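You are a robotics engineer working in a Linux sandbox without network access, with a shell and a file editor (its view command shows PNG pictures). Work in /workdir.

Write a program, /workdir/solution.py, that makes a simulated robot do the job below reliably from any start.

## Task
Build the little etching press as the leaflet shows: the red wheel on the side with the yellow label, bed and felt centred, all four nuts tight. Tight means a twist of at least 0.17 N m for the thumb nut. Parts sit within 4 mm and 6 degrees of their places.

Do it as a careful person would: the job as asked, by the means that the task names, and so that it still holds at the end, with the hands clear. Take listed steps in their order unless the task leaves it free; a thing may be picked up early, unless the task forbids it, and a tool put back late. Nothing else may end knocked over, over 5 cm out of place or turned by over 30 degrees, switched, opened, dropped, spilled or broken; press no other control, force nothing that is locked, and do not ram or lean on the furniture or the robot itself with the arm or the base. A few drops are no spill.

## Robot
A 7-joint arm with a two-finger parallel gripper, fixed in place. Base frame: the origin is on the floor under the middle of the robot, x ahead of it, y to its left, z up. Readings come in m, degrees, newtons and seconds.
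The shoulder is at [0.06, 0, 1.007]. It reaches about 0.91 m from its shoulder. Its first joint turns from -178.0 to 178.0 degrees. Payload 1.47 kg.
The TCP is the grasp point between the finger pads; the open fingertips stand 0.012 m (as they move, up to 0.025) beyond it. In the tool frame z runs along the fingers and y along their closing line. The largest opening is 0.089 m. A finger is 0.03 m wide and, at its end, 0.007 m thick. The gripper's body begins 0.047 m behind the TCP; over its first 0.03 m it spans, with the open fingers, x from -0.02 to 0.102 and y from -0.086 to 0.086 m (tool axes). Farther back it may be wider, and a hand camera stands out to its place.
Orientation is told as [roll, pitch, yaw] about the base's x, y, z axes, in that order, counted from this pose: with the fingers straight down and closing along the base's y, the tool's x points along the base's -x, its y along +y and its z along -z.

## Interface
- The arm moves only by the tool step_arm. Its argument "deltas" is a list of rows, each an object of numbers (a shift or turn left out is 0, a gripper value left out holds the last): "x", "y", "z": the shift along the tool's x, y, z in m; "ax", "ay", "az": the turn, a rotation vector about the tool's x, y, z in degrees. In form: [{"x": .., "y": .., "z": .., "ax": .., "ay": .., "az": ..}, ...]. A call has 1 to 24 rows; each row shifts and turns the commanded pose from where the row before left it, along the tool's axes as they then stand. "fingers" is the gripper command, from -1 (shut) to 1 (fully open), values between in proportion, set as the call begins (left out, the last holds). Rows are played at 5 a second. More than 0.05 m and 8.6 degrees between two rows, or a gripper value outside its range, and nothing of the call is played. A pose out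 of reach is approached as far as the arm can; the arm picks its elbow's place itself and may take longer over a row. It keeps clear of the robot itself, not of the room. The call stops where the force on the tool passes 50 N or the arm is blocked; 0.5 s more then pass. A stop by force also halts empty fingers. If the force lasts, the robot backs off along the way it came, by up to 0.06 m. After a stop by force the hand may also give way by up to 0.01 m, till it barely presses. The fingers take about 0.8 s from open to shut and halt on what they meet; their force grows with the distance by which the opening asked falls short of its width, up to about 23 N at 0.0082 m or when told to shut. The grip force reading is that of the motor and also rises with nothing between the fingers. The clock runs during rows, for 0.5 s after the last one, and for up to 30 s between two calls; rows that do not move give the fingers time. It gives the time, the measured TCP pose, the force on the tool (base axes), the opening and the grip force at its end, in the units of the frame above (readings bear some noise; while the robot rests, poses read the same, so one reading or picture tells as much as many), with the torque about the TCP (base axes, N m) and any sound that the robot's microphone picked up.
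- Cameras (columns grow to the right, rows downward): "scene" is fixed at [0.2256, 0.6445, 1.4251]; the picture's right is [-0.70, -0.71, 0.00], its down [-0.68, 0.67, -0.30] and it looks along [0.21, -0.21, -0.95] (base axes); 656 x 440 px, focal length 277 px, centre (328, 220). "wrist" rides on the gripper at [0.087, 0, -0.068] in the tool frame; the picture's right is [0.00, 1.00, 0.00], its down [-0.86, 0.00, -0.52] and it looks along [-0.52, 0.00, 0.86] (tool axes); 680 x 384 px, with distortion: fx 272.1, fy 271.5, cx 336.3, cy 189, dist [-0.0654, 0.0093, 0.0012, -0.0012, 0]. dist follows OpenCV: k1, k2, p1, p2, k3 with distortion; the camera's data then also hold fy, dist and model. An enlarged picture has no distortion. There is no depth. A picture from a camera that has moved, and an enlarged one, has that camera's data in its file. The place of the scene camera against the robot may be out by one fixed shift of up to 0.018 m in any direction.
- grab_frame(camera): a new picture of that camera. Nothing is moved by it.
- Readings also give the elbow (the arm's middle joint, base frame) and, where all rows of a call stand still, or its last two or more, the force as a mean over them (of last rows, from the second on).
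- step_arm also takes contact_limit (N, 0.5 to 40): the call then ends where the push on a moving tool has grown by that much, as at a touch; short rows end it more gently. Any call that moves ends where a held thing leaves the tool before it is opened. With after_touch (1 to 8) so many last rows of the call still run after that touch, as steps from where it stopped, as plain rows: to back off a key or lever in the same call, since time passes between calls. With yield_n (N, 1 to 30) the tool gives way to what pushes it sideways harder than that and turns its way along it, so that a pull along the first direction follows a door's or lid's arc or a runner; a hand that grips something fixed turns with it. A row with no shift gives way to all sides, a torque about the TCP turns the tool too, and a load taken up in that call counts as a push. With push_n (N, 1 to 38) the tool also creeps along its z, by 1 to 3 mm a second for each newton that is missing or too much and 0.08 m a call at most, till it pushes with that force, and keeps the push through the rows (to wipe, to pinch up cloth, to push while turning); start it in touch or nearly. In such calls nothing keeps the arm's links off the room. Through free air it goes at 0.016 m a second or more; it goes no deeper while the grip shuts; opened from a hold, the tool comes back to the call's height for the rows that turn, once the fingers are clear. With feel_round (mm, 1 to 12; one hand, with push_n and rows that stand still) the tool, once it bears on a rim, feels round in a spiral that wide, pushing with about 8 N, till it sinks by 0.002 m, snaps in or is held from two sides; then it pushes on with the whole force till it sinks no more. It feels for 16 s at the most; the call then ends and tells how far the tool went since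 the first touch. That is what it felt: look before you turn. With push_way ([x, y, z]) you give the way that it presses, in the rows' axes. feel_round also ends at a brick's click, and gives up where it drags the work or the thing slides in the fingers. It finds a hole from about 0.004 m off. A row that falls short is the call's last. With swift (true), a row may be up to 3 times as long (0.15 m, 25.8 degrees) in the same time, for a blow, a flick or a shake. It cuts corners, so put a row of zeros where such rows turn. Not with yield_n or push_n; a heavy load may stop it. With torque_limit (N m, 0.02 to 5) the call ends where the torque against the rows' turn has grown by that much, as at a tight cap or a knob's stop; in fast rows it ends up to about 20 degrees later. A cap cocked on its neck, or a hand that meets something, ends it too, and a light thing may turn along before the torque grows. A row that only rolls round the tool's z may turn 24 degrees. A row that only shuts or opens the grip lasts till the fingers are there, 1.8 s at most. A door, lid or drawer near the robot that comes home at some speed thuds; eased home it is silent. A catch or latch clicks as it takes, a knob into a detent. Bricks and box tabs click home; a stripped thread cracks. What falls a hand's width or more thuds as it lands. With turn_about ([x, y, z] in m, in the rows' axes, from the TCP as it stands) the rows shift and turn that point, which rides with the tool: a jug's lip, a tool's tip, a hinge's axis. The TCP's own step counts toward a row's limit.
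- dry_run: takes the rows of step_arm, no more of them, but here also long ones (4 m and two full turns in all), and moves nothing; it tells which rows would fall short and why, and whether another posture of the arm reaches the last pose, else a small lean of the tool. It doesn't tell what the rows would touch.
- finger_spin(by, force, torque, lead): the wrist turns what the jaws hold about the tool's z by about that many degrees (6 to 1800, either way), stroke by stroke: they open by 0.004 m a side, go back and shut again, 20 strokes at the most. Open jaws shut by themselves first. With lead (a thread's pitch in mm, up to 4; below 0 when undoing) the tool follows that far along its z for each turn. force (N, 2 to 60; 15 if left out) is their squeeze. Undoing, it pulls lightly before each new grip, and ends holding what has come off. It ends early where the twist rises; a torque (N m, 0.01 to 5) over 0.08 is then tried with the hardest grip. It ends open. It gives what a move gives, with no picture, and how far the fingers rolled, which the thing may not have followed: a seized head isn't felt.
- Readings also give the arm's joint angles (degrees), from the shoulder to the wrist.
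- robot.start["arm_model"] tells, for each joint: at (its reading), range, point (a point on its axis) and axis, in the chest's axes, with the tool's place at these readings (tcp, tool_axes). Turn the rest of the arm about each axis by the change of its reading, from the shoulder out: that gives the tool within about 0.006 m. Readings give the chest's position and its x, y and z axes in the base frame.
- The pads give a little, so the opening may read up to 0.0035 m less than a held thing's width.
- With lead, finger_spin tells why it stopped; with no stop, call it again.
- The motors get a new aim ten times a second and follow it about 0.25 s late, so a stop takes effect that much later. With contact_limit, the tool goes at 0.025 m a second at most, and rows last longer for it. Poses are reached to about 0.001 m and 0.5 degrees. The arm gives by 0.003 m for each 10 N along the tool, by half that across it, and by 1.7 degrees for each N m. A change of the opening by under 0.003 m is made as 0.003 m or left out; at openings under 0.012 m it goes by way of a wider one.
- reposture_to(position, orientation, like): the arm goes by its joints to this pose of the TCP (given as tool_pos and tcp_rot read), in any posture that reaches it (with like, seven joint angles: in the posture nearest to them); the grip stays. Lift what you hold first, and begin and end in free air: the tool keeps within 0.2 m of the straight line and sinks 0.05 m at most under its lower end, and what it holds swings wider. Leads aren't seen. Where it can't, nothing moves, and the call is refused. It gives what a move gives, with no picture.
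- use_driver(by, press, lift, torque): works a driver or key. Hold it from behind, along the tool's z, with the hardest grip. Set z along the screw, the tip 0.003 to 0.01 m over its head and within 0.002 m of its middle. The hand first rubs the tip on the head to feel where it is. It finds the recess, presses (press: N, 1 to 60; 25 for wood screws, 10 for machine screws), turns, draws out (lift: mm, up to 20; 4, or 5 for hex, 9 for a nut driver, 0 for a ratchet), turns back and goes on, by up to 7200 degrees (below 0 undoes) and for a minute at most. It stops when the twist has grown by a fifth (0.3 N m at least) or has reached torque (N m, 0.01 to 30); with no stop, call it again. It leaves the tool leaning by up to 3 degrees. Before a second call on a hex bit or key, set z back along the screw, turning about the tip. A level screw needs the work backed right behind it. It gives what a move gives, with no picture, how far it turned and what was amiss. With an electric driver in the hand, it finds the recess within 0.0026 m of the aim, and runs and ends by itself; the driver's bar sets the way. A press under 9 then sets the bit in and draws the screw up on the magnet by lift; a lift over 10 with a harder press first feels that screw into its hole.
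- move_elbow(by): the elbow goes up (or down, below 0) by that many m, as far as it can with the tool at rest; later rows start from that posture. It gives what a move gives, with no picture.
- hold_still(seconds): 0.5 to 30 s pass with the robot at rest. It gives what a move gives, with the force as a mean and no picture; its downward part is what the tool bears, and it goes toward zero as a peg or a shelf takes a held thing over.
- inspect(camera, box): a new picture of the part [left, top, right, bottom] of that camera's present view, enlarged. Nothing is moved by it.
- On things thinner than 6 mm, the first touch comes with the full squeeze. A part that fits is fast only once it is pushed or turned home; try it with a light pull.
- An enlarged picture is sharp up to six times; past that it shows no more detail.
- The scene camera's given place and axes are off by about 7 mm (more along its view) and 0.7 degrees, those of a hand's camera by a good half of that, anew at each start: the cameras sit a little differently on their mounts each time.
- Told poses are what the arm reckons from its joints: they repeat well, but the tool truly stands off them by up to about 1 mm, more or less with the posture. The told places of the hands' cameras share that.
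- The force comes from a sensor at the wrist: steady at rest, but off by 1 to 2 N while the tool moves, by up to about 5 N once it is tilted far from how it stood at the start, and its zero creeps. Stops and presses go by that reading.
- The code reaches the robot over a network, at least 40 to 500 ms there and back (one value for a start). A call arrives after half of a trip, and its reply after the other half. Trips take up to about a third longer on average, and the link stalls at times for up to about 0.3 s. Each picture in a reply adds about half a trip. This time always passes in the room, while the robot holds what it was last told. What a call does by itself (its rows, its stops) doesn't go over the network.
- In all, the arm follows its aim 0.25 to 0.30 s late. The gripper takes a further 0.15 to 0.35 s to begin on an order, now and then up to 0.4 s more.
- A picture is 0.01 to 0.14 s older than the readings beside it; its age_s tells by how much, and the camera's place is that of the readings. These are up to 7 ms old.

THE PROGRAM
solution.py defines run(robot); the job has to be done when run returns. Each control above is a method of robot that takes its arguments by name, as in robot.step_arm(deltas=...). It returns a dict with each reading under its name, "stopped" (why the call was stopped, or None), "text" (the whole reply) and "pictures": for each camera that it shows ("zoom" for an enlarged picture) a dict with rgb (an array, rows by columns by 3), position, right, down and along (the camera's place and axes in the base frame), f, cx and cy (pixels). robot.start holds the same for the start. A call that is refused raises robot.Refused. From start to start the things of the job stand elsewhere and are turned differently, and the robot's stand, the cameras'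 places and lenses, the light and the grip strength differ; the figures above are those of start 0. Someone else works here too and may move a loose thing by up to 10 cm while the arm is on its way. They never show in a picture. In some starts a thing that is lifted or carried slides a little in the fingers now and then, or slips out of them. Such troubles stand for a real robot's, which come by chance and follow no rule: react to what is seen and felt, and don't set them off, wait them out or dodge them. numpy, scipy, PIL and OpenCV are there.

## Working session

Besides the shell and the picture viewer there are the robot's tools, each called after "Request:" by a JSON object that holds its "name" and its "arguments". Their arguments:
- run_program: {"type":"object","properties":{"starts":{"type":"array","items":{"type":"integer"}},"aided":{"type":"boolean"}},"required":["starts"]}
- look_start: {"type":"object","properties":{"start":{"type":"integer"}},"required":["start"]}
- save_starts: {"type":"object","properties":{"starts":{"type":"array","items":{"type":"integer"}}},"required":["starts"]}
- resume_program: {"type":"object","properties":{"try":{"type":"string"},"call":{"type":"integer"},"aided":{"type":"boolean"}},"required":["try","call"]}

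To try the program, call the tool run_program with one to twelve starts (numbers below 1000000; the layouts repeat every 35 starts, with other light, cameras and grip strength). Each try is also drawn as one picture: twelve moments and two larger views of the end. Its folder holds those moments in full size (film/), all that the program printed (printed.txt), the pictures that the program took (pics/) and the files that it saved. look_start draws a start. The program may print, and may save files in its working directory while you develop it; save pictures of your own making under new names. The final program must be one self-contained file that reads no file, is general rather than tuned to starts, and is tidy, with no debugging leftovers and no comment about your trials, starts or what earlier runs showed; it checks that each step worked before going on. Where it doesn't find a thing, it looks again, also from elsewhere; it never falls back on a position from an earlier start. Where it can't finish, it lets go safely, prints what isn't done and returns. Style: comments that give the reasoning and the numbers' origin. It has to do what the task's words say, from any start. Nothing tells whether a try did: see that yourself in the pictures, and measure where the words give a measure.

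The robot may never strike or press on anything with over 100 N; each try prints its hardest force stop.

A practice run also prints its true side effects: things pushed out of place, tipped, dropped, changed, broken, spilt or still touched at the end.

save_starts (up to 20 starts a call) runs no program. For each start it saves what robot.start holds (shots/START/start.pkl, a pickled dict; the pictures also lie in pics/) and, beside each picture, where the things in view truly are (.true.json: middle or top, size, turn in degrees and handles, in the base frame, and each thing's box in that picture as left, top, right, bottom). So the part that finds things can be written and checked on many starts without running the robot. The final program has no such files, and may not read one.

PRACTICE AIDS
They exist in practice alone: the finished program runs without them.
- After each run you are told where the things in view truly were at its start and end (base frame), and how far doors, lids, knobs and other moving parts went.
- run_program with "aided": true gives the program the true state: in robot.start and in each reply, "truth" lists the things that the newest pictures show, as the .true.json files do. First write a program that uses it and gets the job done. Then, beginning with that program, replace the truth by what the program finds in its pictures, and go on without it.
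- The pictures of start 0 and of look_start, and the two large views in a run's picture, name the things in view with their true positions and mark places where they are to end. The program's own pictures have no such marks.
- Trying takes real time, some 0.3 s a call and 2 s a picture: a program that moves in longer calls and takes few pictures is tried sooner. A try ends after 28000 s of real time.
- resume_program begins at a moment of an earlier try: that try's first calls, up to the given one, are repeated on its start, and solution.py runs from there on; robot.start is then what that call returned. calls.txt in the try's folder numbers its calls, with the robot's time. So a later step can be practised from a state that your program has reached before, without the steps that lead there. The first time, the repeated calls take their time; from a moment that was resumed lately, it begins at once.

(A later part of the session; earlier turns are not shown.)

```bash
cd /workdir && cat dev/h_plan.py; sed -n 120,214p dev/f_world.py
```

```text
# ---------------------------------------------------------------------------
# Planning how to take a part and where to put it. Every choice has a cost,
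# about 1 for each thing that makes it somewhat less sure.
# ---------------------------------------------------------------------------
PLAY = 7  # the jaws open by this much more than a part's width
APPROACH = 55  # the hand comes in along its fingers from this far back
ROOMY = 8  # more clearance than this makes no difference
WOUND_BACK = -60  # the last joint's angle from which a long stroke on a nut stays clear of its stop at 178
Move = collections.namedtuple("Move", "cost start grasp width goal lift")


@functools.lru_cache(None)
def jaws_at_work(width):
    """The room that the hand takes up as it opens from that width and shuts again."""
    return Solids([np.vstack(pair) for pair in zip(hand(width).each, hand(width + PLAY).each)])


@functools.lru_cache(None)
def probes(width):
    """The few points of the working hand that are likeliest to touch something."""
    tip, y = fingertip(width), width / 2
    jaws = [box((-13.5, -5, 5, 13.5), (y + 2.2, y + 7.1), [tip]), box((-14.6, 14.6), [y], [tip - 1.5]),
            box((-15.8, 15.8), [y + 7.1 + PLAY / 2], tip - np.array([3, 14, 30])), box((-20, 20), [y + 45], [tip - 47])]
    return np.vstack(mirrored(jaws, Y) + [box((68, 103), (-22, 22), [-50]), box((-60, -40), (-19, 0, 19), [-77])])


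@functools.lru_cache(None)
def grasps(shape):
    """All fair ways to hold the shape: tool poses in its axes, widths and costs.

    A grasp is better the deeper the pads bite, and the less the part's weight, or
    a push of 2 N at its middle, tries to turn it between them.
    """
    found = []
    for across, width in zip(np.eye(3), shape.widths):
        if not width:
            continue
        points = box(*[[middle] if flat else np.linspace(low + 0.2, high - 0.2, int(min(high - low, 40) * 1.3) | 1)
                       for low, high, middle, flat in zip(shape.low, shape.high, shape.middle, across)])
        # The pads touch where the shape is just that wide.
        touch = [(shape.distance(points + side * (width / 2 - 0.15)) < 0)
                 & (shape.distance(points + side * (width / 2 + 1)) > 0) for side in (across, -across)]
        patch = points[touch[0] & touch[1]]
        centre = (patch.min(0) + patch.max(0)) / 2
        least = min(4, 0.3 * np.sort(np.ptp(patch, axis=0))[1])
        # The hand may also be rolled by half a turn, unless spinning a round shape comes to the same.
        rolls = [(1, 1, 1), (-1, -1, 1)][:2 if shape.axis is None or across @ shape.axis else 1]
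        for degrees in np.arange(0, 360, 7.5):
            along = apply(turn(across, degrees), np.roll(across, 1))
            R = np.array([np.cross(across, along), across, along]).T
            x, _, z = ((patch - centre) @ R).T
            steps = int((np.abs(x).max() + 8) / 2.5)
            for offset in 2.5 * np.arange(-steps, steps + 1):
                under = np.abs(x - offset) < 14.6
                if not under.any():
                    continue
                ends = z[under].min() + np.array([0.9, 1.6, 2.4, 3.4, 4.6, 6, 7.5, 9, 12, 15])
                side, front = 14.6 - np.abs(x[under] - offset), ends[:, None] - z[under]
                corner = 2.6 - np.hypot(2.6 - side, 2.6 - front)  # the pad's corners are rounded
                depth = np.where(np.maximum(side, front) < 2.6, corner, np.minimum(side, front))
                share = (depth > 0) / np.maximum((depth > 0).sum(1, keepdims=True), 1)
                spots = np.c_[x[under], z[under]]
                lever = np.linalg.norm(share @ spots, axis=1)
                spread = np.sqrt(np.maximum(share @ (spots ** 2).sum(1) - lever ** 2, 0))
                bites = depth.max(1)
                costs = (8 / (np.minimum(bites, 9) + 0.5) + 0.15 * (shape.weight + 2) * lever / (spread + 2)
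                         + 0.02 * (np.abs(share @ x[under] - offset) + ends - z[under].min()))
                found += [(pose(R * roll, centre + R @ (offset, 0, end + 1.5 - fingertip(width))), width, cost)
                          for end, cost, bite in zip(ends, costs, bites) if bite > least and cost < 10
                          for roll in rolls]
    return tuple(np.array(column) for column in zip(*found))


def can_screw(tools):
    """Which grasps hold a nut from above, along its axis."""
    return (tools[:, 2, 2] < -0.9999) & (np.abs(tools[:, :2, 3]).max(1) < 0.5)


def lean_cost(up):
    """The cost of a hand whose fingers point that much upward; -1 is straight down."""
    lean = np.degrees(np.arccos(np.clip(-up, -1, 1)))
    return np.where(lean < 66, lean / 100 + (lean / 42) ** 2, np.inf)


def crowding(room):
    return np.where(room > 0.15, 1.5 / (np.maximum(room, 0) + 0.3), np.inf)


def squared(shape, T):
    """The pose of a round shape, turned about its axis till the jaws can close level on it."""
    if shape.axis is None:
        return T
    across = np.eye(3)[np.flatnonzero(shape.widths)[0]]
    up = T[2, :3]
    return T @ turn(shape.axis, np.degrees(np.arctan2(-across @ up, np.cross(shape.axis, across) @ up)))


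def alike(shape, T):
    """All poses in which the shape looks as it does at T."""
    return (T @ shape.twins[:, None] @ shape.spins).reshape(-1, 4, 4)


def lying(shape, down):
    """Poses in which the shape stands on z = 0 so that it comes to rest with that direction down.

    To turn a part over, the hand has to lean so far that it helps to set the part
    down on an edge, from which it settles by itself.
    """
    level, found = aligning(down, -Z), []
    for axis, lean in [(X, 0)] + [(axis, 22) for axis in (X, -X, Y, -Y)]:
        T = turn(axis, lean) @ level @ shift(*-shape.middle)
        corners = apply(T, shape.corners)
        edge = corners[corners[:, 2].argmin()]
        if not lean or (edge @ np.cross(axis, Z) > 2 and shape.radius < 25):
            found += [turn(Z, a) @ shift(z=-edge[2]) @ T for a in range(0, 360, 30)]
    return np.array(found)


class Planner:
    def __init__(self, arm, world):
        self.arm, self.world = arm, world

    def rough_costs(self, tools, widths, part):
        """For many poses of the working hand, a lower bound of the cost; and the part of it that is exact."""
        world, flat = self.world, tools.reshape(-1, 4, 4)
        widths = np.repeat(widths, tools.shape[1])
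        posture, room = lean_cost(flat[:, 2, 2]), np.zeros(len(flat))
        for width in np.unique(widths):
            index = np.flatnonzero((widths == width) & np.isfinite(posture))
            points = probes(width) @ flat[index, :3, :3].transpose(0, 2, 1) + flat[index, None, :3, 3]
            least = np.minimum(points[..., 2].min(1, initial=np.inf) - world.bench, ROOMY)
            for shape, T in world.things(part):
                apart = np.linalg.norm(flat[index, :3, 3] - apply(T, shape.middle), axis=1)
                near = (least > 0) & (apart < shape.radius + 130)
                distance = shape.distance(apply(inv(T), points[near].reshape(-1, 3)), ROOMY)
                least[near] = np.minimum(least[near], distance.reshape(-1, points.shape[1]).min(1))
            room[index] = least
        index = np.flatnonzero(np.isfinite(crowding(room)))
        # The hand comes and goes from behind and above, where the arm's reach is shorter.
        above = flat[index] @ shift(z=-APPROACH)
        above[:, 2, 3] = np.maximum(above[:, 2, 3], world.bench + 165)
        posture[index] += 2 * np.maximum(self.arm.strain(flat[index]), self.arm.strain(above)) ** 2
        for T in world.blocked:
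            alike_turned = np.einsum("nij,ij->n", flat[:, :3, :3], T[:3, :3]) > 2.93  # within 15 degrees
            posture += 2 * (alike_turned & (np.linalg.norm(flat[:, :3, 3] - T[:3, 3], axis=1) < 25))
        return (posture + crowding(room)).reshape(tools.shape[:2]), posture.reshape(tools.shape[:2])

    def release(self, tool, width, part, drop):
        """The least cost, and the height for it, of working the jaws up to drop mm over that pose."""
        best = np.inf, 0
        for lift in range(drop + 1):
            if 0.12 * lift + crowding(ROOMY) < best[0]:
                room = self.world.room(jaws_at_work(width), shift(z=lift) @ tool, ROOMY, part)
                best = min(best, (0.12 * lift + crowding(room), lift))
        return best

    def cheapest(self, poses, bounds, postures, grasp, width, part, drop):
        """The cost, the pose and the lift that are best for this grasp among the part's poses."""
        best = np.inf, None, 0
        for k in np.argsort(bounds)[:6]:
            if bounds[k] < best[0]:
                cost, lift = self.release(poses[k] @ grasp, width, part, drop)
                if cost + postures[k] < best[0]:
                    best = cost + postures[k], poses[k], lift
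        return best

    def plan(self, part, goals, drop, screw=False):
        """The best Move that takes the part to one of the goals, or None.

        Grasps are tried in the order of their lower bounds, till none can do better. The
        fingers come down by touch, so a grasp may reach 1 mm into what the part lies on.
        """
        shape, held = part.shape, part is self.world.load
        if held:
            tools, widths, costs, starts = inv(part.pose)[None], np.array([part.width]), np.zeros(1), goals[:0]
        else:
            tools, widths, costs = grasps(shape)
            starts = squared(shape, part.pose) @ shape.spins
            costs = np.where(can_screw(tools) | (not screw), costs, np.inf)
        bounds = costs + sum(lean_cost((poses[:, 2, :3] @ tools[:, :3, 2].T).min(0)) + crowding(ROOMY)
                             for poses in (starts, goals) if len(poses))
        order, best = np.argsort(bounds), Move(np.inf, *[None] * 5)
        for batch in np.array_split(order, len(order) * (len(starts) + len(goals)) // 8000 + 1):
            batch = batch[bounds[batch] < best.cost]
            if not len(batch):
                break
            put, put_posture = self.rough_costs(shift(z=drop) @ goals @ tools[batch, None], widths[batch], part)
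            fit_to_put = np.isfinite(put.min(1))
            batch, put, put_posture = batch[fit_to_put], put[fit_to_put], put_posture[fit_to_put]
            take, take_posture = self.rough_costs(shift(z=1) @ starts @ tools[batch, None], widths[batch], part)
            totals = costs[batch] + put.min(1) + (0 if held else take.min(1))
            for k in np.argsort(totals)[:60]:
                if totals[k] > best.cost - 0.05 or np.isinf(totals[k]):
                    break
                grasp, width = tools[batch[k]], widths[batch[k]]
                if not held and clearance(hand(width + PLAY), grasp, [(shape, np.eye(4))], ROOMY) < 2.5:
                    continue
                first, start = 0, None
                if not held:
                    first, start, _ = self.cheapest(starts, take[k], take_posture[k], grasp, width, part, 1)
                if costs[batch[k]] + first + put[k].min() < best.cost:
                    second, goal, lift = self.cheapest(goals, put[k], put_posture[k], grasp, width, part, drop)
                    if costs[batch[k]] + first + second < best.cost:
                        best = Move(costs[batch[k]] + first + second, start, grasp, width, goal, lift)
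        return best if np.isfinite(best.cost) else None

    def to_seat(self, part, seat):
        """The Move that puts the part in its seat. A nut gets there with the wrist wound back."""
        move = self.plan(part, alike(part.shape, self.world.frame @ seat.pose), seat.drop, part.shape is NUT)
        if move and part.shape is NUT:
            roll = self.arm.solve((move.goal @ move.grasp)[None])[0, 6]
            move = move._replace(goal=move.goal @ turn(Z, roll - WOUND_BACK))
        return move

    def hindrance(self, part, seat):
        """A loose neighbour that can be put aside, and without which the part could go straight to its seat."""
        for other in self.world.loose(part):
            if other.tries < 2 and clearance(*part, [other], 40) < 40 and not self.world.over(*other, other):
                without = copy.copy(self.world)
                without.parts = [p for p in without.parts if p is not other]
                helps = not without.over(*part, part) and Planner(self.arm, without).to_seat(part, seat)
                if helps and self.aside(other):
                    return other
        return None

    def free_spots(self, part, least=5):
        """The three best places with least mm of room all round, on the fittings board or on the bare bench."""
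        world, radius = self.world, part.shape.radius
        # The bench's ends may not have been seen, but it surely reaches as far as the things that stand on it.
        leaflet = world.fixtures[LEAFLET].pose
        extent = np.vstack([apply(inv(leaflet) @ T, shape.corners) for shape, T in world.fixtures.values()])
        (left, near, _), (right, _, _) = extent.min(0) + radius + 10, extent.max(0) - radius - 10
        levels = [apply(world.fixtures[FITTINGS_BOARD].pose, box(range(-80, 81, 5), range(-75, 76, 5), [BOARD_Z])),
                  apply(leaflet, box(np.arange(left, right, 8), np.arange(near, 0, 8), [0]))]
        points = np.vstack([apply(T, shape.cloud) for shape, T in world.things(part)])
        room = np.concatenate([KDTree(points[np.abs(points[:, 2] - spots[0, 2] - 78) < 75, :2]).query(spots[:, :2])[0]
                               for spots in levels]) - radius
        spots = np.vstack(levels)
        # The arm is most at ease about half a metre from its shoulder.
        merit = (np.minimum(room, 45) + 2 * (spots[:, 2] - world.bench)
                 - 0.15 * np.abs(np.linalg.norm((spots - self.arm.shoulder)[:, :2], axis=1) - 500))
        merit[room < least] = -np.inf
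        for _ in range(3):
            if np.isfinite(merit.max()):
                spot = spots[merit.argmax()]
                merit[np.linalg.norm(spots - spot, axis=1) < 40] = -np.inf
                yield spot

    def aside(self, part):
        """A Move that puts the part down where it is easy to take, the right way up if that can be done."""
        shape, world = part.shape, self.world
        choices = [alike(shape, T) for T in world.homes(shape) if clearance(shape, T, world.loose(part), 5) > 4]
        spots = list(self.free_spots(part))
        for rests in (shape.rests[:1], shape.rests[1:-1], shape.rests[1:][-1:]):
            if len(rests):
                choices += [shift(*spot) @ np.vstack([lying(shape, down) for down in rests]) for spot in spots]
        return next((move for goals in choices if (move := self.plan(part, goals, 4))), None)
        return min(apply(T, body.corners)[:, 2].min() - self.bench, clearance(body, T, self.things(but), reach))

    def over(self, shape, T, but):
        """A loose part that keeps the shape from going straight up from T or down to it, if any."""
        points = np.vstack([apply(shift(z=rise) @ T, shape.cloud) for rise in (5, 12, 25, 45, 70)])
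        for other in self.loose(but):
            if other.distance(points, 1).min() < -1.5:
                return other
        return None


class Pilot:
    """Moves the hand, and what it holds, clear of all known things."""

    def __init__(self, arm, world):
        self.arm, self.world = arm, world

    def bodies(self, tool, opening=None):
        load = self.world.load
        return [(hand(opening or round(self.arm.opening)), tool)] + ([(load.shape, tool @ load.pose)] if load else [])

    def room(self, tool, reach, opening=None):
        return min(self.world.room(body, T, reach) for body, T in self.bodies(tool, opening))

    def lifted(self, tool, height):
        """The pose raised, if need be, till nothing of the hand is under that height above the bench."""
        lowest = min(apply(T, body.corners)[:, 2].min() for body, T in self.bodies(tool))
        return shift(z=max(0, self.world.bench + height - lowest)) @ tool

    def hover(self, tool, margin, opening=None):
        """The lowest pose straight over that one which can be reached from above with margin to spare."""
        rise = self.lifted(tool, STUD_Z + 10 + margin)[2, 3] - tool[2, 3]
        while rise > 0:
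            spare = self.room(shift(z=rise) @ tool, margin + 20, opening) - margin
            if spare < 1:
                break
            rise = max(0, rise - spare)
        return shift(z=rise) @ tool

    def cruising(self, tool):
        """The pose raised to a height at which the hand may travel.

        The empty hand stays above the frame's height, in case something has been
        moved. A load is carried low, so that it does not go far if it slips.
        Till the leaflet is found, the hand stays above that too.
        """
        tool = self.lifted(tool, 300 if LEAFLET not in self.world.fixtures else 65 if self.world.load else 120)
        while (room := self.room(tool, 18)) < 17:
            tool = shift(z=max(17 - room, 6)) @ tool
        return tool

    def travel(self, goal):
        """Go up, across and down to the goal."""
        arm = self.arm
        arm.raise_elbow()
        path = arm.swing(goal)
        heights = maximum_filter1d([self.cruising(T)[2, 3] for T in path], 3)
        path[:, 2, 3] = np.minimum(np.maximum.accumulate(heights), np.maximum.accumulate(heights[::-1])[::-1])
        # What has been raised out of reach is drawn in toward the shoulder.
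        for _ in range(10):
            far = np.isnan(arm.solve(path)[:, 0])
            path[far, :2, 3] += 8 * unit(arm.shoulder[:2] - path[far, :2, 3])
        # A pose given twice makes a row of rest, which keeps the arm from cutting that corner.
        self.go([path[0], *path, path[-1], goal], 20 if self.world.load else 40)

    def go(self, poses, stride):
        """Move through free air, and make sure that the hand has got there."""
        arm = self.arm
        for _ in range(3):
            arm.play(poses, stride)
            self.check_load()
            if arm.stopped:
                raise Mishap(f"a move was stopped ({arm.stopped})", arm.tool[:3, 3])
            distance, degrees = gap(arm.tool, poses[-1])
            if distance < 1.2 and degrees < 0.7:
                return
            arm.aim, poses, stride = arm.tool, poses[-1:], 10
        if distance > 4 or degrees > 3:
            raise Mishap("the arm fell short of a pose", arm.tool[:3, 3])

    def check_load(self):
        """Raise a Mishap, and forget the load, if it has left the jaws."""
        arm, part = self.arm, self.world.load
        if part and ("left the tool" in arm.stopped or arm.opening < part.width - 4.5):
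            self.world.load = None
            raise Mishap(f"the {part.shape.name} slipped from the jaws", arm.tool[:3, 3])

    def withdraw(self):
        """Draw the open jaws back along themselves, rise till there is room, and open them wide."""
        arm = self.arm
        if self.room(arm.tool, 12, WIDE) < 12:
            arm.play([arm.aim @ shift(z=-25)], stride=4, settle=0, contact_limit=10)
            arm.play([self.hover(arm.aim, 12, WIDE)], stride=5, settle=0, contact_limit=10)
        if arm.opening < WIDE - 3:
            arm.fingers(WIDE)
```

```bash
cd /workdir && sed -n 140,290p dev/b_view.py; sed -n 1,120p dev/d_search.py
```

```text
    @drawn_once
    def paints(self, names):
        """For each of these paints, how well each pixel fits it, from -1 to 1."""
        planes, softness = cv2.split(tones(self.blurred(0.8)) - self.wood), (0.15, 0.04, 0.04)
        fits = [np.min([np.minimum(plane - low, high - plane) / soft
                        for plane, (low, high), soft in zip(planes, PAINTS[name], softness)], 0) for name in names]
        # What is burnt out has lost its tint, and may be any pale paint.
        burnt = (functools.reduce(np.minimum, cv2.split(self.blurred(0.8))) - 195) / 15
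        fits = [np.maximum(fit, burnt) if name in PALE else fit for name, fit in zip(names, fits)]
        return np.float16(np.clip(fits, -1, 1))

    @drawn_once
    def striking(self):
        """The pixels that differ in tone from their wide surroundings, as glaring wood does not."""
        step = round(self.f / 65)
        ground = cv2.resize(cv2.medianBlur(np.ascontiguousarray(self.rgb[::step, ::step]), 35), self.size)
        return np.abs(tones(self.blurred(0.8)) - tones(ground)) @ np.float32([1, 1, 1]) > 0.15

    @drawn_once
    def edges(self):
        """For each of 8 directions, how clearly an edge runs that way at each pixel, from 0 to 127."""
        image = self.blurred(0.8)
        gx, gy = (cv2.Sobel(image, -1, *order, scale=0.25) / (image + 25) for order in ((1, 0), (0, 1)))
        xx, yy, xy = (np.einsum("ijk,ijk->ij", a, b) for a, b in ((gx, gx), (gy, gy), (gx, gy)))
        energy = xx + yy + 1e-9
        crest = 127 * energy / cv2.dilate(energy, np.ones((3, 3))) * energy / (energy + FAINT ** 2)
        return [np.uint8(crest * ((np.sin(a) ** 2 * xx - np.sin(2 * a) * xy + np.cos(a) ** 2 * yy) / energy) ** 5 + 0.5)
                for a in np.float32(np.arange(8) * np.pi / 8)]

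    @drawn_once
    def edge_maps(self, spread):
        """The same for edges within spread pixels. A wide spread needs only every step-th pixel."""
        step = spread // 4 + 1
        disc = cv2.getStructuringElement(cv2.MORPH_ELLIPSE, (2 * round(spread / step - 0.5 + 0.5 / step) + 1,) * 2)
        pooled = [cv2.dilate(edges, np.ones((step, step)), anchor=(0, 0))[::step, ::step] for edges in self.edges()]
        sigma = (0.3 + 0.5 * spread) / step
        maps = np.array([cv2.GaussianBlur(cv2.dilate(edges, disc), (0, 0), sigma) for edges in pooled])
        # Clutter has edges in all directions and so tells little.
        return np.int8(maps) - np.int8(maps.sum(0, np.int16) // 16), step


def lookup(image, pixels):
    pixels = np.asarray(pixels, np.float32)
    flat = pixels.reshape(len(pixels), -1, 2)
    found = cv2.remap(image, flat, None, cv2.INTER_LINEAR, borderMode=cv2.BORDER_REPLICATE)
    return found.reshape(pixels.shape[:-1] + image.shape[2:])


def shown_edges(shape, T, view, others=()):
    index = shape.seen_edges(apply(inv(T), view.eye))
    return index[view.shows(apply(T, shape.point[index]), others)]


def match_edges(shape, T, view, index, reach):
    """Search across each edge sample, up to reach mm, for a step in colour.

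    Returns the points, the picture normals, the offsets found (pixels) and how
    distinct each step is (0 to 1).
    """
    points = apply(T, shape.point[index])
    pixels = view.project(points)
    along = view.project(points + 0.1 * shape.along[index] @ T[:3, :3].T) - pixels
    length = np.linalg.norm(along, axis=1)
    along = unit(along)
    normal = along[:, ::-1] * (1, -1)
    scale = view.scale(apply(T, shape.middle))
    span = max(reach * scale, 2.5)
    stride = 1 if span < 14 else 2 if span < 36 else 4
    offsets = stride * np.arange(-np.ceil(span / stride) - 1, np.ceil(span / stride) + 2)
    grid = pixels[:, None] + offsets[:, None] * normal[:, None]
    image = view.blurred(0.8 * stride)
    profile = sum(lookup(image, grid + k * stride * along[:, None]) for k in (-2, 0, 2)) / 3
    change = profile[:, 2:] - profile[:, :-2]
    step = np.linalg.norm(change, axis=2)
    contrast = np.linalg.norm(change / (profile[:, 1:-1] + 25), axis=2)
    distinct = contrast ** 2 / (contrast ** 2 + FAINT ** 2)
    peak = np.zeros(step.shape, bool)
    peak[:, 1:-1] = (step[:, 1:-1] >= step[:, 2:]) & (step[:, 1:-1] > step[:, :-2])
    merit = peak * distinct * contrast ** 0.25 * np.exp(-(offsets[1:-1] / span) ** 2)
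    best = np.clip(merit.argmax(1), 1, step.shape[1] - 2)
    row = np.arange(len(best))
    a, b, c = step[row, best - 1], step[row, best], step[row, best + 1]
    found = offsets[best + 1] + stride * np.clip((c - a) / np.maximum(2 * (2 * b - a - c), 1e-6), -0.5, 0.5)
    # An edge seen almost end-on has no reliable direction in the picture.
    weight = distinct[row, best] * peak[row, best] * (length > 0.025 * scale)
    return points, normal, found, weight


def edge_equations(shape, T, view, index, reach):
    """Linear equations, in mm across the line of sight, that move the edges onto their matches.

    Returns each point, the direction in which it should move, by how much, and
    a weight that falls to zero for matches much farther off than the rest.
    """
    points, normal, found, weight = match_edges(shape, T, view, index, reach)
    camera = view.camera
    local = apply(inv(camera), points)
    across = np.c_[normal, -(normal * local[:, :2]).sum(1) / local[:, 2]] @ camera[:3, :3].T
    miss = found * local[:, 2] / view.f
    limit = max(1.2 * reach, 2.5 * np.median(local[:, 2]) / view.f)
    return points, across, miss, weight * np.clip(1 - (miss / limit) ** 2, 0, 1) ** 2


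def motion_columns(points, across, centre):
    """How a shift, and a turn (rad) about centre, move each point in its direction."""
    return np.c_[across, np.cross(points - centre, across)]


def stiffness(play, axes=np.eye(3)):
    """The weight matrix for a pose that is known to so many mm and degrees about these axes."""
    both = np.kron(np.eye(2), axes[:3, :3])
    return both @ np.diag(np.r_[play[:3], np.radians(play[3:])] ** -2.0) @ both.T


FREE, UPRIGHT = stiffness([20, 20, 20, 60, 60, 60]), stiffness([20, 20, 20, 0.01, 0.01, 60])


def fit(shape, T, views, reaches, others=(), prior=FREE):
    """Move the shape, one step for each reach, till its edges lie on those in the views."""
    first = T
    for reach in reaches:
        H = prior.copy()
        g = prior @ np.r_[first[:3, 3] - T[:3, 3], np.radians(rotvec(first @ inv(T)))]
        for view in views:
            index = shown_edges(shape, T, view, others)
            if len(index) > 5:
                points, across, miss, weight = edge_equations(shape, T, view, index, reach)
                J = motion_columns(points, across, T[:3, 3])
                H += J.T @ (J * weight[:, None])
                g += J.T @ (weight * miss)
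        # The damping keeps a step small along what the views hardly tell.
        T = nudged(T, np.linalg.solve(H + stiffness([3, 3, 3, 10, 10, 10]), g))
    return T


def agreement(shape, T, views, others=(), slack=0.5, doubt=0.0):
    """The share of the shape's visible edges that the views show within slack mm.

    An edge that is hidden by another thing, or is out of the picture, counts as doubt of a miss.
    """
    hits = count = 0
    for view in views:
        facing = shape.seen_edges(apply(inv(T), view.eye))
        index = facing[view.shows(apply(T, shape.point[facing]), others)]
        count += doubt * (len(facing) - len(index))
        if len(index) > 5:
            _, _, found, weight = match_edges(shape, T, view, index, 2 * slack)
            pixels = max(slack * view.scale(T[:3, 3]), 0.8)
            hits += (weight * np.exp(-0.5 * (found / pixels) ** 2)).sum()
            count += len(index)
    return hits / (count + 10)


# ---------------------------------------------------------------------------
# Searching for a shape's pose among many candidates
# ---------------------------------------------------------------------------
RANDOM = np.random.default_rng(1)
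# The ways in which a candidate may move: shifts along, and turns about, x, y and z.
ANY, LEVEL, FLAT, PINCHED = np.array([[1, 1, 1, 1, 1, 1], [1, 1, 1, 0, 0, 1], [1, 1, 0, 0, 0, 1], [1, 0, 1, 0, 1, 0]])


def rate(shape, poses, views, spread, colour=True):
    """A quick score for each of many poses, from edges within spread mm and from colours."""
    total, count = np.zeros(len(poses)), np.zeros(len(poses))
    for view in views:
        seen = (inv(view.camera) @ poses).astype(np.float32)
        R, p = np.ascontiguousarray(seen[:, :3, :3].transpose(0, 2, 1)), seen[:, None, :3, 3]
        towards = -np.einsum("nij,nj->ni", R, p[:, 0] + shape.middle @ R)
        kinds, kind = np.unique((towards @ DIRECTIONS.T).argmax(1), return_inverse=True)
        edges, skin = (np.array(column)[kind] for column in zip(*map(shape.aspect, kinds)))

        def pixels(points):
            local = points @ R + p
            flat = local[..., :2] / np.maximum(local[..., 2:], 1)
            spot = (flat * np.float32(view.f) + np.float32(view.centre + 0.5)).astype(np.int32)
            column, row = (np.clip(spot[..., k], 0, view.size[k] - 1) for k in (0, 1))
            return flat, row, column, (column == spot[..., 0]) & (row == spot[..., 1]) & view.clear()[row, column]

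        flat, row, column, shown = pixels(np.float32(shape.point)[edges])
        along = np.float32(shape.along)[edges] @ R
        along = along[..., :2] - flat * along[..., 2:]
        way = np.round(np.arctan2(along[..., 1], along[..., 0]) * 8 / np.pi).astype(int) % 8
        maps, step = view.edge_maps(int(spread * view.scale(poses[0, :3, 3]) + 0.5))
        total += (maps[way, row // step, column // step] * shown).mean(1) / 127
        count += shown.mean(1)
        if colour:
            _, row, column, shown = pixels(np.float32(shape.skin)[skin])
            total += 0.4 * (view.paints(shape.paints)[shape.skin_paint[skin], row, column] * shown).mean(1)
    return total / (count + 0.3)


def scattered(shape, poses, count, mm, degrees, ways=ANY, axes=np.eye(3)):
    """count copies of each pose, shifted and turned about its middle at random."""
    poses = np.repeat(poses, count, 0)
    sizes = ways * np.repeat([mm, degrees], 3)
    steps = RANDOM.choice([0.4, 1], (len(poses), 1)) * RANDOM.normal(0, sizes, (len(poses), 6))
    middles = poses[:, :3, :3] @ shape.middle + poses[:, :3, 3] + steps[:, :3] @ axes[:3, :3].T
    poses[:, :3, :3] = Rotation.from_rotvec(steps[:, 3:] @ axes[:3, :3].T, degrees=True).as_matrix() @ poses[:, :3, :3]
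    poses[:, :3, 3] = middles - poses[:, :3, :3] @ shape.middle
    return poses


def distinct(shape, poses, count, apart):
    """The first so many poses that differ by more than apart mm at some corner of the shape's box."""
    marks = box(*zip(shape.low, shape.high))
    if shape.axis is not None:
        marks = shape.middle + shape.radius * np.array([shape.axis, -shape.axis])
    spots = [np.einsum("nij,kj->nki", poses[:, :3, :3], apply(S, marks)) + poses[:, None, :3, 3] for S in shape.twins]
    free, chosen = np.ones(len(poses), bool), []
    while free.any() and len(chosen) < count:
        chosen.append(free.argmax())
        for other in spots:
            free &= np.linalg.norm(other - spots[0][chosen[-1]], axis=2).max(1) > apart
    return poses[chosen]


def climb(shape, poses, views, spreads, keep=60, ways=ANY, axes=np.eye(3), colour=True):
    """Let the best candidates climb the score at ever finer spreads; returns them best first."""
    for spread in spreads:
        scores = np.concatenate([rate(shape, poses[k:k + 1000], views, spread, colour)
                                 for k in range(0, len(poses), 1000)])
        poses = distinct(shape, poses[np.argsort(-scores)[:3000]], keep, 1.5 * spread + 1)
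        for _ in range(3):
            tries = scattered(shape, poses, 16, spread, np.degrees(spread / shape.radius), ways, axes)
            tries[::16] = poses
            scores = rate(shape, tries, views, spread, colour).reshape(-1, 16)
            poses = tries.reshape(-1, 16, 4, 4)[np.arange(len(poses)), scores.argmax(1)]
        keep = max(keep * 2 // 3, 4)
    return distinct(shape, poses[np.argsort(-scores.max(1))], keep, 1.5 * spread + 1)


def match(shape, T, views, others=(), slack=0.5):
    """How well the views bear out that pose: 1 if all edges and all colours are as they should be."""
    right = count = 0
    for view in views:
        index = shape.seen_skin(apply(inv(T), view.eye))
        index = index[view.shows(apply(T, shape.skin[index]), others)]
        column, row = view.project(apply(T, shape.skin[index])).round().astype(int).T
        right += (view.paints(shape.paints)[shape.skin_paint[index], row, column] + 1).sum(dtype=float) / 2
        count += len(index)
    # Edges that lie inside another thing are hidden, but speak against the pose all the same.
    depth = -np.min([other.distance(apply(inv(U) @ T, shape.point)) for other, U in others] or [0], 0)
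    buried = np.clip((depth - 0.8) / 1.5, 0, 1).mean()
    # Gloss and reflections spoil some of the colour, so it counts for less than the edges.
    # With a little doubt, a pose that hides all but a line or two of the shape cannot score high.
    return agreement(shape, T, views, others, slack, 0.12) * np.sqrt(right / (count + 5)) * (1 - buried)


def telling_patch(shape):
    """The middle and the rms radius of the shape's most telling paint."""
    points = shape.skin[shape.skin_paint == 0]
    return points.mean(0), np.sqrt(points.var(0).sum())


def blobs(shape, views, spots, count, known=(), within=()):
    """The spots at which the views agree best on a patch of the shape's paint and size.

    Only what shows against the solids within counts. Known things of that paint,
    and the leaflet with its drawings of all parts, are left out.
    """
    paint, size = shape.paints[0], telling_patch(shape)[1]
    alike = [(corners, T) for other, T in known for corners, colour in other.painted
             if colour == paint or other is LEAFLET or {colour, paint} in ({"grey", "cream"}, {"brass", "yellow"})]
    total, seen = np.zeros(len(spots)), np.full(len(spots), 0.5)
    for view in views:
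        mask = (view.paints((paint,))[0] > 0) & view.striking() & view.clear() & ~view.cover(alike, 1.5)
        if within:
            mask &= view.cover(within)
        ratio = min(1.0, 4 / (size * view.scale(spots.mean(0))))
        small = cv2.resize(np.float32(mask), None, fx=ratio, fy=ratio, interpolation=cv2.INTER_AREA)
        # Taking off the surroundings keeps wider areas of that colour from counting.
```

```bash
cd /workdir && cat > dev/x_spin.py <<'EOF'


def run(robot):
    np.set_printoptions(suppress=True, precision=2, linewidth=200)
    import pickle
    class R: pass
    st = dict(robot.start)
    print(sorted(st))
    def truth(tag):
        r = robot.grab_frame(camera='scene'); T = {t['name']: t for t in r.get('truth', [])}
        F = T['press frame']; a = np.radians(F['yaw']); M = np.array([[np.cos(a), np.sin(a)], [-np.sin(a), np.cos(a)]])
        out = []
        for n in ('felt pad', 'press bed', 'top roller'):
            if n in T: out.append('%s %s %s' % (n[:4], M @ (1000 * (np.array(T[n]['centre']) - F['centre'])[:2]), T[n]['yaw'] - F['yaw']))
        print(tag, F['centre'], F['yaw'], F['tilt'], *out)
    def show(tag, r):
        print(tag, r['t'], r['tool_pos'], r['tcp_rot'], 'F', r['force'], 'M', r['moment'], r['grip_width'], r['joint angles'], r['stopped'])
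    show('start', st); truth('start')
    r = robot.finger_spin(by=360, force=15, torque=0.2, lead=1.0); show('spin', r); truth('  ')
    for k in range(14):
        r = robot.finger_spin(by=180, force=15, torque=0.2, lead=1.0); show('spin', r); truth('  ')
        if r['stopped']: break
        r = robot.step_arm(deltas=[{}] * 4, fingers=-0.64); show('  grip', r)
        r = robot.step_arm(deltas=[{}] * 4, fingers=-0.28)
EOF
./build.sh dev/x_spin.py; cat build.sh
```

```text
#!/bin/bash
# build.sh [extra files]: concatenates the modules into solution.py
cd /workdir; cat $(ls dev/[a-l]_*.py) "$@" > solution.py; python3 -m py_compile solution.py
```

Request:
{"name": "resume_program", "arguments": {"try": "025_start27", "call": 380, "aided": true}}

```text
start 27: the program ran to its end; ended at 1154 s after 45 calls; force stops 0; side effects: none; picture: runs/027_start27/film.png
truly, at the start (base frame, m): press frame middle [0.43, 0.493, 0.795], turned -50.0 degrees; drive roller middle [0.267, 0.549, 0.778], turned -44.0 degrees; press bed middle [0.25, 0.7, 0.76], turned -44.0 degrees; felt pad middle [0.155, 0.646, 0.758], turned -44.0 degrees; top roller middle [0.221, 0.582, 0.77], turned -44.0 degrees; brass bearing middle [0.472, 0.362, 0.751], turned 63.0 degrees; pressure block middle [0.591, 0.271, 0.756], turned -45.0 degrees; yoke bar middle [0.583, 0.375, 0.761], turned -45.0 degrees; brass bearing middle [0.554, 0.308, 0.756], turned -45.0 degrees; pressure block middle [0.655, 0.13, 0.748], turned 45.0 degrees; yoke bar middle [0.658, 0.3, 0.761], turned -45.0 degrees; thumb nut middle [0.47, 0.301, 0.755], turned -45.0 degrees; thumb nut middle [0.508, 0.263, 0.755], turned -45.0 degrees; thumb nut middle [0.546, 0.225, 0.755],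 turned -45.0 degrees; thumb nut middle [0.666, 0.214, 0.749], turned 10.0 degrees; roller board middle [0.222, 0.629, 0.756], turned -44.0 degrees
truly, at the end (base frame, m): press frame middle [0.43, 0.493, 0.795], turned -50.0 degrees; drive roller middle [0.423, 0.487, 0.774], turned -50.0 degrees; press bed middle [0.431, 0.493, 0.79], turned -50.0 degrees; felt pad middle [0.432, 0.495, 0.794], turned 132.0 degrees; top roller middle [0.431, 0.495, 0.809], turned -50.0 degrees; pressure block middle [0.459, 0.517, 0.825], turned -50.0 degrees; yoke bar middle [0.458, 0.517, 0.837], turned -50.0 degrees; brass bearing middle [0.402, 0.47, 0.77], turned -50.0 degrees; pressure block middle [0.402, 0.47, 0.824], turned -50.0 degrees; yoke bar middle [0.401, 0.47, 0.837], turned -51.0 degrees; thumb nut middle [0.476, 0.496, 0.849], turned -49.0 degrees; thumb nut middle [0.508, 0.263, 0.755], turned -45.0 degrees; press leaflet middle [0.533, 0.647, 0.873], turned -46.0 degrees; fittings board middle [0.571, 0.288, 0.748], turned -45.0 degrees; roller board middle [0.222, 0.629, 0.756], turned -44.0 degrees
] 0.0
  grip 1030.3 [0.4756, 0.4968, 0.8757] [0.5, 0.3, 110.5] F [-0.4, 0.0, -0.1] M [-0.03, -0.05, 0.0] 0.0248 [55.8, 40.9, -8.5, 73.9, 6.1, 66.2, 116.4] None
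spin 1049.4 [0.4756, 0.497, 0.8747] [0.7, 0.4, 110.5] F [-0.5, 0.2, -0.5] M [-0.03, -0.08, 0.0] 0.038 [55.4, 41.1, -7.8, 73.6, 5.5, 66.4, 116.7] None
   [0.43, 0.493, 0.795] -50.0 0 felt [-0.25  2.82] 181.0 pres [0.64 0.77] 0.0 top  [-0.12  1.41] 0.0
  grip 1052.0 [0.4756, 0.497, 0.8748] [0.7, 0.4, 110.5] F [-0.5, 0.4, -0.2] M [-0.05, -0.08, -0.01] 0.0248 [55.4, 41.1, -7.8, 73.6, 5.5, 66.4, 116.7] None
spin 1070.7 [0.4758, 0.4969, 0.8744] [0.8, 0.0, 110.2] F [-0.5, 0.4, -0.3] M [-0.06, -0.08, 0.01] 0.0376 [54.8, 41.1, -7.1, 73.7, 5.5, 66.3, 116.9] None
   [0.43, 0.493, 0.795] -50.0 0 felt [-0.25  2.82] 181.0 pres [0.64 0.77] 0.0 top  [-0.12  1.41] 0.0
  grip 1073.1 [0.4758, 0.4969, 0.8744] [0.8, 0.0, 110.2] F [-0.7, 0.4, -0.2] M [-0.05, -0.11, 0.01] 0.0248 [54.8, 41.1, -7.1, 73.7, 5.5, 66.3, 116.9] None
spin 1092.2 [0.4756, 0.4971, 0.874] [0.9, 0.1, 110.2] F [-0.5, 0.3, -0.1] M [-0.05, -0.08, 0.0] 0.0376 [54.5, 41.2, -6.8, 73.5, 5.2, 66.5, 117.0] None
   [0.43, 0.493, 0.795] -50.0 0 felt [-0.25  2.82] 181.0 pres [0.64 0.77] 0.0 top  [-0.12  1.41] 0.0
  grip 1094.8 [0.4756, 0.4971, 0.874] [0.9, 0.1, 110.2] F [-0.5, 0.4, 0.0] M [-0.06, -0.08, 0.0] 0.0248 [54.5, 41.2, -6.8, 73.5, 5.2, 66.5, 117.0] None
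spin 1113.6 [0.4757, 0.4976, 0.8734] [1.1, 0.2, 110.3] F [-0.4, -0.1, -0.1] M [0.02, -0.07, 0.0] 0.0376 [54.4, 41.5, -6.5, 73.0, 5.0, 66.8, 117.1] None
   [0.43, 0.493, 0.795] -50.0 0 felt [-0.25  2.82] 181.0 pres [0.64 0.77] 0.0 top  [-0.12  1.41] 0.0
  grip 1116.2 [0.4757, 0.4976, 0.8734] [1.1, 0.2, 110.3] F [-1.0, -0.1, 0.0] M [0.01, -0.15, -0.01] 0.0244 [54.4, 41.5, -6.5, 73.0, 5.0, 66.8, 117.1] None
spin 1135.7 [0.4754, 0.4968, 0.8729] [1.2, -0.1, 110.4] F [-0.5, 0.1, -0.2] M [-0.02, -0.09, -0.01] 0.0376 [54.0, 41.3, -6.2, 73.5, 5.1, 66.5, 116.9] None
   [0.43, 0.493, 0.795] -50.0 0 felt [-0.25  2.82] 181.0 pres [0.64 0.77] 0.0 top  [-0.12  1.41] 0.0
  grip 1138.0 [0.4759, 0.4969, 0.873] [1.1, -0.1, 110.4] F [-0.9, 0.0, 0.0] M [-0.01, -0.15, -0.01] 0.0244 [54.0, 41.3, -6.2, 73.4, 5.1, 66.5, 116.9] None
spin 1153.1 [0.4758, 0.4972, 0.8729] [0.9, 0.6, 86.2] F [-0.7, 0.3, -0.1] M [-0.04, -0.11, -0.01] 0.0376 [57.0, 41.7, -10.5, 73.1, 8.0, 66.9, 139.6] the twist at the wrist rose to the torque asked for
   [0.43, 0.493, 0.795] -50.0 0 felt [-0.25  2.82] 182.0 pres [0.64 0.77] 0.0 top  [-0.89  2.05] 0.0
```

```bash
cd /workdir && cat runs/027_start27/printed.txt | cut -c1-220 | head -30
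```

```text
['arm_model', 'chest axes', 'chest position', 'elbow', 'finger_force', 'force', 'grip_width', 'joint angles', "joints allow a turn about the tool's z of", 'moment', 'pictures', 'stopped', 'stopped in row 6', 't', 'tcp_ro
start 903.9 [0.4754, 0.4972, 0.8798] [-0.3, 0.0, -69.5] F [-2.1, -1.7, 1.0] M [-0.1, -0.01, 0.0] 0.0248 [50.5, 40.1, -0.5, 74.2, 0.5, 65.9, -60.6] stopped in row 6: the force on the tool changed by as much as was asked; 
start [0.43, 0.493, 0.795] -50.0 0 felt [-0.25  2.82] 180.0 pres [0.64 0.77] 0.0 top  [-0.77  0.64] 0.0
spin 923.9 [0.4752, 0.4972, 0.8781] [0.3, 0.1, 110.3] F [-0.3, 0.2, -0.3] M [-0.03, -0.05, -0.01] 0.038 [63.1, 41.7, -19.3, 74.1, 13.8, 66.8, 112.5] None
   [0.43, 0.493, 0.795] -50.0 0 felt [-0.25  2.82] 181.0 pres [0.64 0.77] 0.0 top  [-0.77  0.64] 0.0
spin 941.5 [0.4754, 0.4971, 0.8781] [0.1, 0.1, 110.1] F [-0.5, 0.0, -0.4] M [-0.01, -0.1, -0.01] 0.038 [60.8, 41.1, -15.7, 74.4, 11.1, 66.1, 114.1] None
   [0.43, 0.493, 0.795] -50.0 0 felt [-0.25  2.82] 181.0 pres [0.64 0.77] 0.0 top  [-0.77  0.64] 0.0
  grip 944.0 [0.4754, 0.4971, 0.8782] [0.1, 0.1, 110.1] F [-0.5, 0.2, -0.2] M [-0.04, -0.07, -0.01] 0.0248 [60.8, 41.1, -15.7, 74.4, 11.1, 66.1, 114.1] None
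spin 963.0 [0.4753, 0.4969, 0.8771] [0.2, 0.2, 110.5] F [-0.4, 0.2, -0.4] M [-0.03, -0.06, 0.0] 0.038 [58.9, 40.9, -13.0, 74.3, 9.2, 66.1, 114.8] None
   [0.43, 0.493, 0.795] -50.0 0 felt [-0.25  2.82] 181.0 pres [0.64 0.77] 0.0 top  [-0.12  1.41] 0.0
  grip 965.5 [0.4753, 0.4969, 0.8771] [0.2, 0.2, 110.5] F [-0.4, 0.4, 0.0] M [-0.07, -0.07, 0.0] 0.0248 [58.9, 40.9, -13.0, 74.3, 9.2, 66.1, 114.8] None
spin 984.9 [0.4754, 0.4967, 0.8769] [0.3, 0.1, 110.7] F [-0.3, 0.3, -0.5] M [-0.04, -0.05, -0.01] 0.038 [57.5, 40.7, -10.9, 74.4, 7.9, 65.9, 115.2] None
   [0.43, 0.493, 0.795] -50.0 0 felt [-0.25  2.82] 181.0 pres [0.64 0.77] 0.0 top  [-0.12  1.41] 0.0
  grip 987.4 [0.4754, 0.4968, 0.8769] [0.3, 0.1, 110.7] F [-0.3, 0.2, -0.4] M [-0.03, -0.04, -0.01] 0.0248 [57.4, 40.7, -10.9, 74.4, 7.9, 65.9, 115.2] None
spin 1006.4 [0.4752, 0.4974, 0.8764] [0.4, -0.1, 110.4] F [-0.5, 0.1, -0.3] M [-0.01, -0.08, 0.0] 0.038 [56.5, 40.7, -9.4, 74.2, 7.0, 65.9, 116.0] None
   [0.43, 0.493, 0.795] -50.0 0 felt [-0.25  2.82] 181.0 pres [0.64 0.77] 0.0 top  [-0.12  1.41] 0.0
  grip 1009.0 [0.4752, 0.4974, 0.8764] [0.4, -0.1, 110.4] F [-0.7, 0.1, -0.4] M [-0.03, -0.1, 0.0] 0.0248 [56.5, 40.7, -9.4, 74.3, 7.0, 65.9, 116.0] None
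spin 1027.9 [0.4756, 0.4968, 0.8756] [0.5, 0.3, 110.5] F [-0.4, 0.3, -0.4] M [-0.05, -0.07, 0.0] 0.038 [55.8, 40.9, -8.5, 73.9, 6.1, 66.2, 116.4] None
   [0.43, 0.493, 0.795] -50.0 0 felt [-0.25  2.82] 181.0 pres [0.64 0.77] 0.0 top  [-0.12  1.41] 0.0
  grip 1030.3 [0.4756, 0.4968, 0.8757] [0.5, 0.3, 110.5] F [-0.4, 0.0, -0.1] M [-0.03, -0.05, 0.0] 0.0248 [55.8, 40.9, -8.5, 73.9, 6.1, 66.2, 116.4] None
spin 1049.4 [0.4756, 0.497, 0.8747] [0.7, 0.4, 110.5] F [-0.5, 0.2, -0.5] M [-0.03, -0.08, 0.0] 0.038 [55.4, 41.1, -7.8, 73.6, 5.5, 66.4, 116.7] None
   [0.43, 0.493, 0.795] -50.0 0 felt [-0.25  2.82] 181.0 pres [0.64 0.77] 0.0 top  [-0.12  1.41] 0.0
  grip 1052.0 [0.4756, 0.497, 0.8748] [0.7, 0.4, 110.5] F [-0.5, 0.4, -0.2] M [-0.05, -0.08, -0.01] 0.0248 [55.4, 41.1, -7.8, 73.6, 5.5, 66.4, 116.7] None
spin 1070.7 [0.4758, 0.4969, 0.8744] [0.8, 0.0, 110.2] F [-0.5, 0.4, -0.3] M [-0.06, -0.08, 0.01] 0.0376 [54.8, 41.1, -7.1, 73.7, 5.5, 66.3, 116.9] None
   [0.43, 0.493, 0.795] -50.0 0 felt [-0.25  2.82] 181.0 pres [0.64 0.77] 0.0 top  [-0.12  1.41] 0.0
  grip 1073.1 [0.4758, 0.4969, 0.8744] [0.8, 0.0, 110.2] F [-0.7, 0.4, -0.2] M [-0.05, -0.11, 0.01] 0.0248 [54.8, 41.1, -7.1, 73.7, 5.5, 66.3, 116.9] None
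spin 1092.2 [0.4756, 0.4971, 0.874] [0.9, 0.1, 110.2] F [-0.5, 0.3, -0.1] M [-0.05, -0.08, 0.0] 0.0376 [54.5, 41.2, -6.8, 73.5, 5.2, 66.5, 117.0] None
   [0.43, 0.493, 0.795] -50.0 0 felt [-0.25  2.82] 181.0 pres [0.64 0.77] 0.0 top  [-0.12  1.41] 0.0
  grip 1094.8 [0.4756, 0.4971, 0.874] [0.9, 0.1, 110.2] F [-0.5, 0.4, 0.0] M [-0.06, -0.08, 0.0] 0.0248 [54.5, 41.2, -6.8, 73.5, 5.2, 66.5, 117.0] None
spin 1113.6 [0.4757, 0.4976, 0.8734] [1.1, 0.2, 110.3] F [-0.4, -0.1, -0.1] M [0.02, -0.07, 0.0] 0.0376 [54.4, 41.5, -6.5, 73.0, 5.0, 66.8, 117.1] None
```

```bash
cd /workdir && cat dev/ed.py && cat dev/a_geom.py | sed -n 1,130p
```

```text
def sub(f,a,b):
    f='/workdir/dev/'+f.replace('dev/',''); s=open(f).read(); assert s.count(a)==1,(f,s.count(a),a); open(f,'w').write(s.replace(a,b))
def between(f,a,b,new):
    f='/workdir/dev/'+f.replace('dev/',''); s=open(f).read(); assert s.count(a)==1,(f,s.count(a),a); i=s.index(a); j=s.index(b,i+1) if b else len(s); open(f,'w').write(s[:i]+new+s[j:])
"""Build the little etching press.

The wrist camera is calibrated on the fingers and on the press frame. Every thing on
the bench is then found by fitting a solid model of it to the edges and colours in
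pictures from several sides.

The seats are filled in the leaflet's order. For each, a part is measured from close
by, a grasp that is free at both ends of the move is planned, the part is measured
again in the jaws, and it is lowered by touch. A seat counts as filled only once the
part has been seen in it; a nut must also have stood up to the twist. Whatever turns
out otherwise than expected raises a Mishap, upon which the robot looks again.
"""
import collections
import contextlib
import copy
import functools
import itertools

import cv2
import numpy as np
from scipy.ndimage import map_coordinates, maximum_filter1d
from scipy.spatial import ConvexHull, KDTree
from scipy.spatial.transform import Rotation

# ---------------------------------------------------------------------------
# Poses are 4 x 4 matrices. Lengths are in mm and angles in degrees; only the
# Arm and View classes see the robot's metres.
# ---------------------------------------------------------------------------
X, Y, Z = np.eye(3)


def unit(v):
    v = np.asarray(v, float)
    return v / np.maximum(np.linalg.norm(v, axis=-1, keepdims=True), 1e-12)


def shift(x=0.0, y=0.0, z=0.0):
    T = np.eye(4)
    T[:3, 3] = x, y, z
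    return T


def turn(axis, degrees):
    T = np.eye(4)
    T[:3, :3] = cv2.Rodrigues(unit(axis) * np.radians(degrees))[0]
    return T


def pose(R, p):
    """One pose, or a row of them."""
    T = np.zeros(np.broadcast_shapes(np.shape(R)[:-2], np.shape(p)[:-1]) + (4, 4))
    T[..., :3, :3], T[..., :3, 3], T[..., 3, 3] = R, p, 1
    return T


def inv(T):
    return pose(T[:3, :3].T, -T[:3, :3].T @ T[:3, 3])


def about(point, T):
    """The turn T, made about that point."""
    return shift(*point) @ T @ shift(*-np.asarray(point))


def apply(T, points):
    return np.asarray(points, float) @ T[:3, :3].T + T[:3, 3]


def rotvec(R):
    return np.degrees(Rotation.from_matrix(R[:3, :3]).as_rotvec())


def angle(a, b):
    return float(np.degrees(np.arccos(np.clip(unit(a) @ unit(b), -1, 1))))


def heading(v):
    return float(np.degrees(np.arctan2(v[1], v[0])))


def wrap(degrees):
    return (degrees + 180) % 360 - 180


def gap(A, B):
    """Distance and angle between two poses."""
    return np.linalg.norm(A[:3, 3] - B[:3, 3]), np.linalg.norm(rotvec(inv(A) @ B))


def nudged(T, step):
    """T shifted by step[:3] and turned about its own origin by step[3:] (rad), in outer axes."""
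    return pose(cv2.Rodrigues(np.array(step[3:6]))[0] @ T[:3, :3], T[:3, 3] + step[:3])


def aligning(a, b):
    """The shortest turn that takes direction a to direction b."""
    axis = np.cross(a, b)
    if np.linalg.norm(axis) < 1e-9:
        axis = np.cross(a, [0.3, 0.5, 0.8])
    return turn(axis, angle(a, b))


def blend(A, B, share):
    """The pose that lies this share of the way from A to B."""
    step = np.r_[B[:3, 3] - A[:3, 3], np.radians(rotvec(B @ inv(A)))]
    return nudged(A, step * share)


def sphere_points(count):
    """Evenly spread directions (a Fibonacci spiral)."""
    z = 1 - (2 * np.arange(count) + 1) / count
    phi = np.arange(count) * np.pi * (3 - np.sqrt(5))
    return np.c_[np.sqrt(1 - z * z) * np.cos(phi), np.sqrt(1 - z * z) * np.sin(phi), z]


DIRECTIONS = sphere_points(300)  # about 12 degrees apart


# ---------------------------------------------------------------------------
# Shapes: every thing is a union of convex solids, each given by its corners.
# ---------------------------------------------------------------------------
def box(xs, ys, zs):
    """All points with these coordinates: the corners of a box, or a lattice."""
    return np.stack(np.meshgrid(xs, ys, zs, indexing="ij"), -1).reshape(-1, 3).astype(float)


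def lathe(profile, sides=24):
    """A convex solid of revolution about z from (radius, z) pairs."""
    phi = np.arange(sides) * 2 * np.pi / sides
    return np.array([(r * np.cos(a), r * np.sin(a), z) for r, z in profile for a in phi])
```

```bash
cd /workdir && tail -8 runs/025_start27/calls.txt; tail -5 runs/025_start26/calls.txt; grep -h "slab " runs/02[2346]_*/log.txt | awk '{print $3,$4,$5,$6,$7,$8,$9,$10,$11,$12,$13}' | sed 's/up\[[^]]*\]//' | grep felt | cut -c1-50 | paste - - - | column -t | head -40
```

```text
552 1890.9 s inspect
553 1897.5 s step_arm
554 1897.7 s inspect
555 1898.1 s inspect
556 1902.4 s step_arm
557 1902.6 s inspect
558 1903.0 s inspect
559 1909.8 s step_arm
641 2153.5 s step_arm
642 2154.5 s step_arm
643 2154.8 s inspect
644 2155.1 s inspect
645 2162.5 s step_armbash: column: command not found
```

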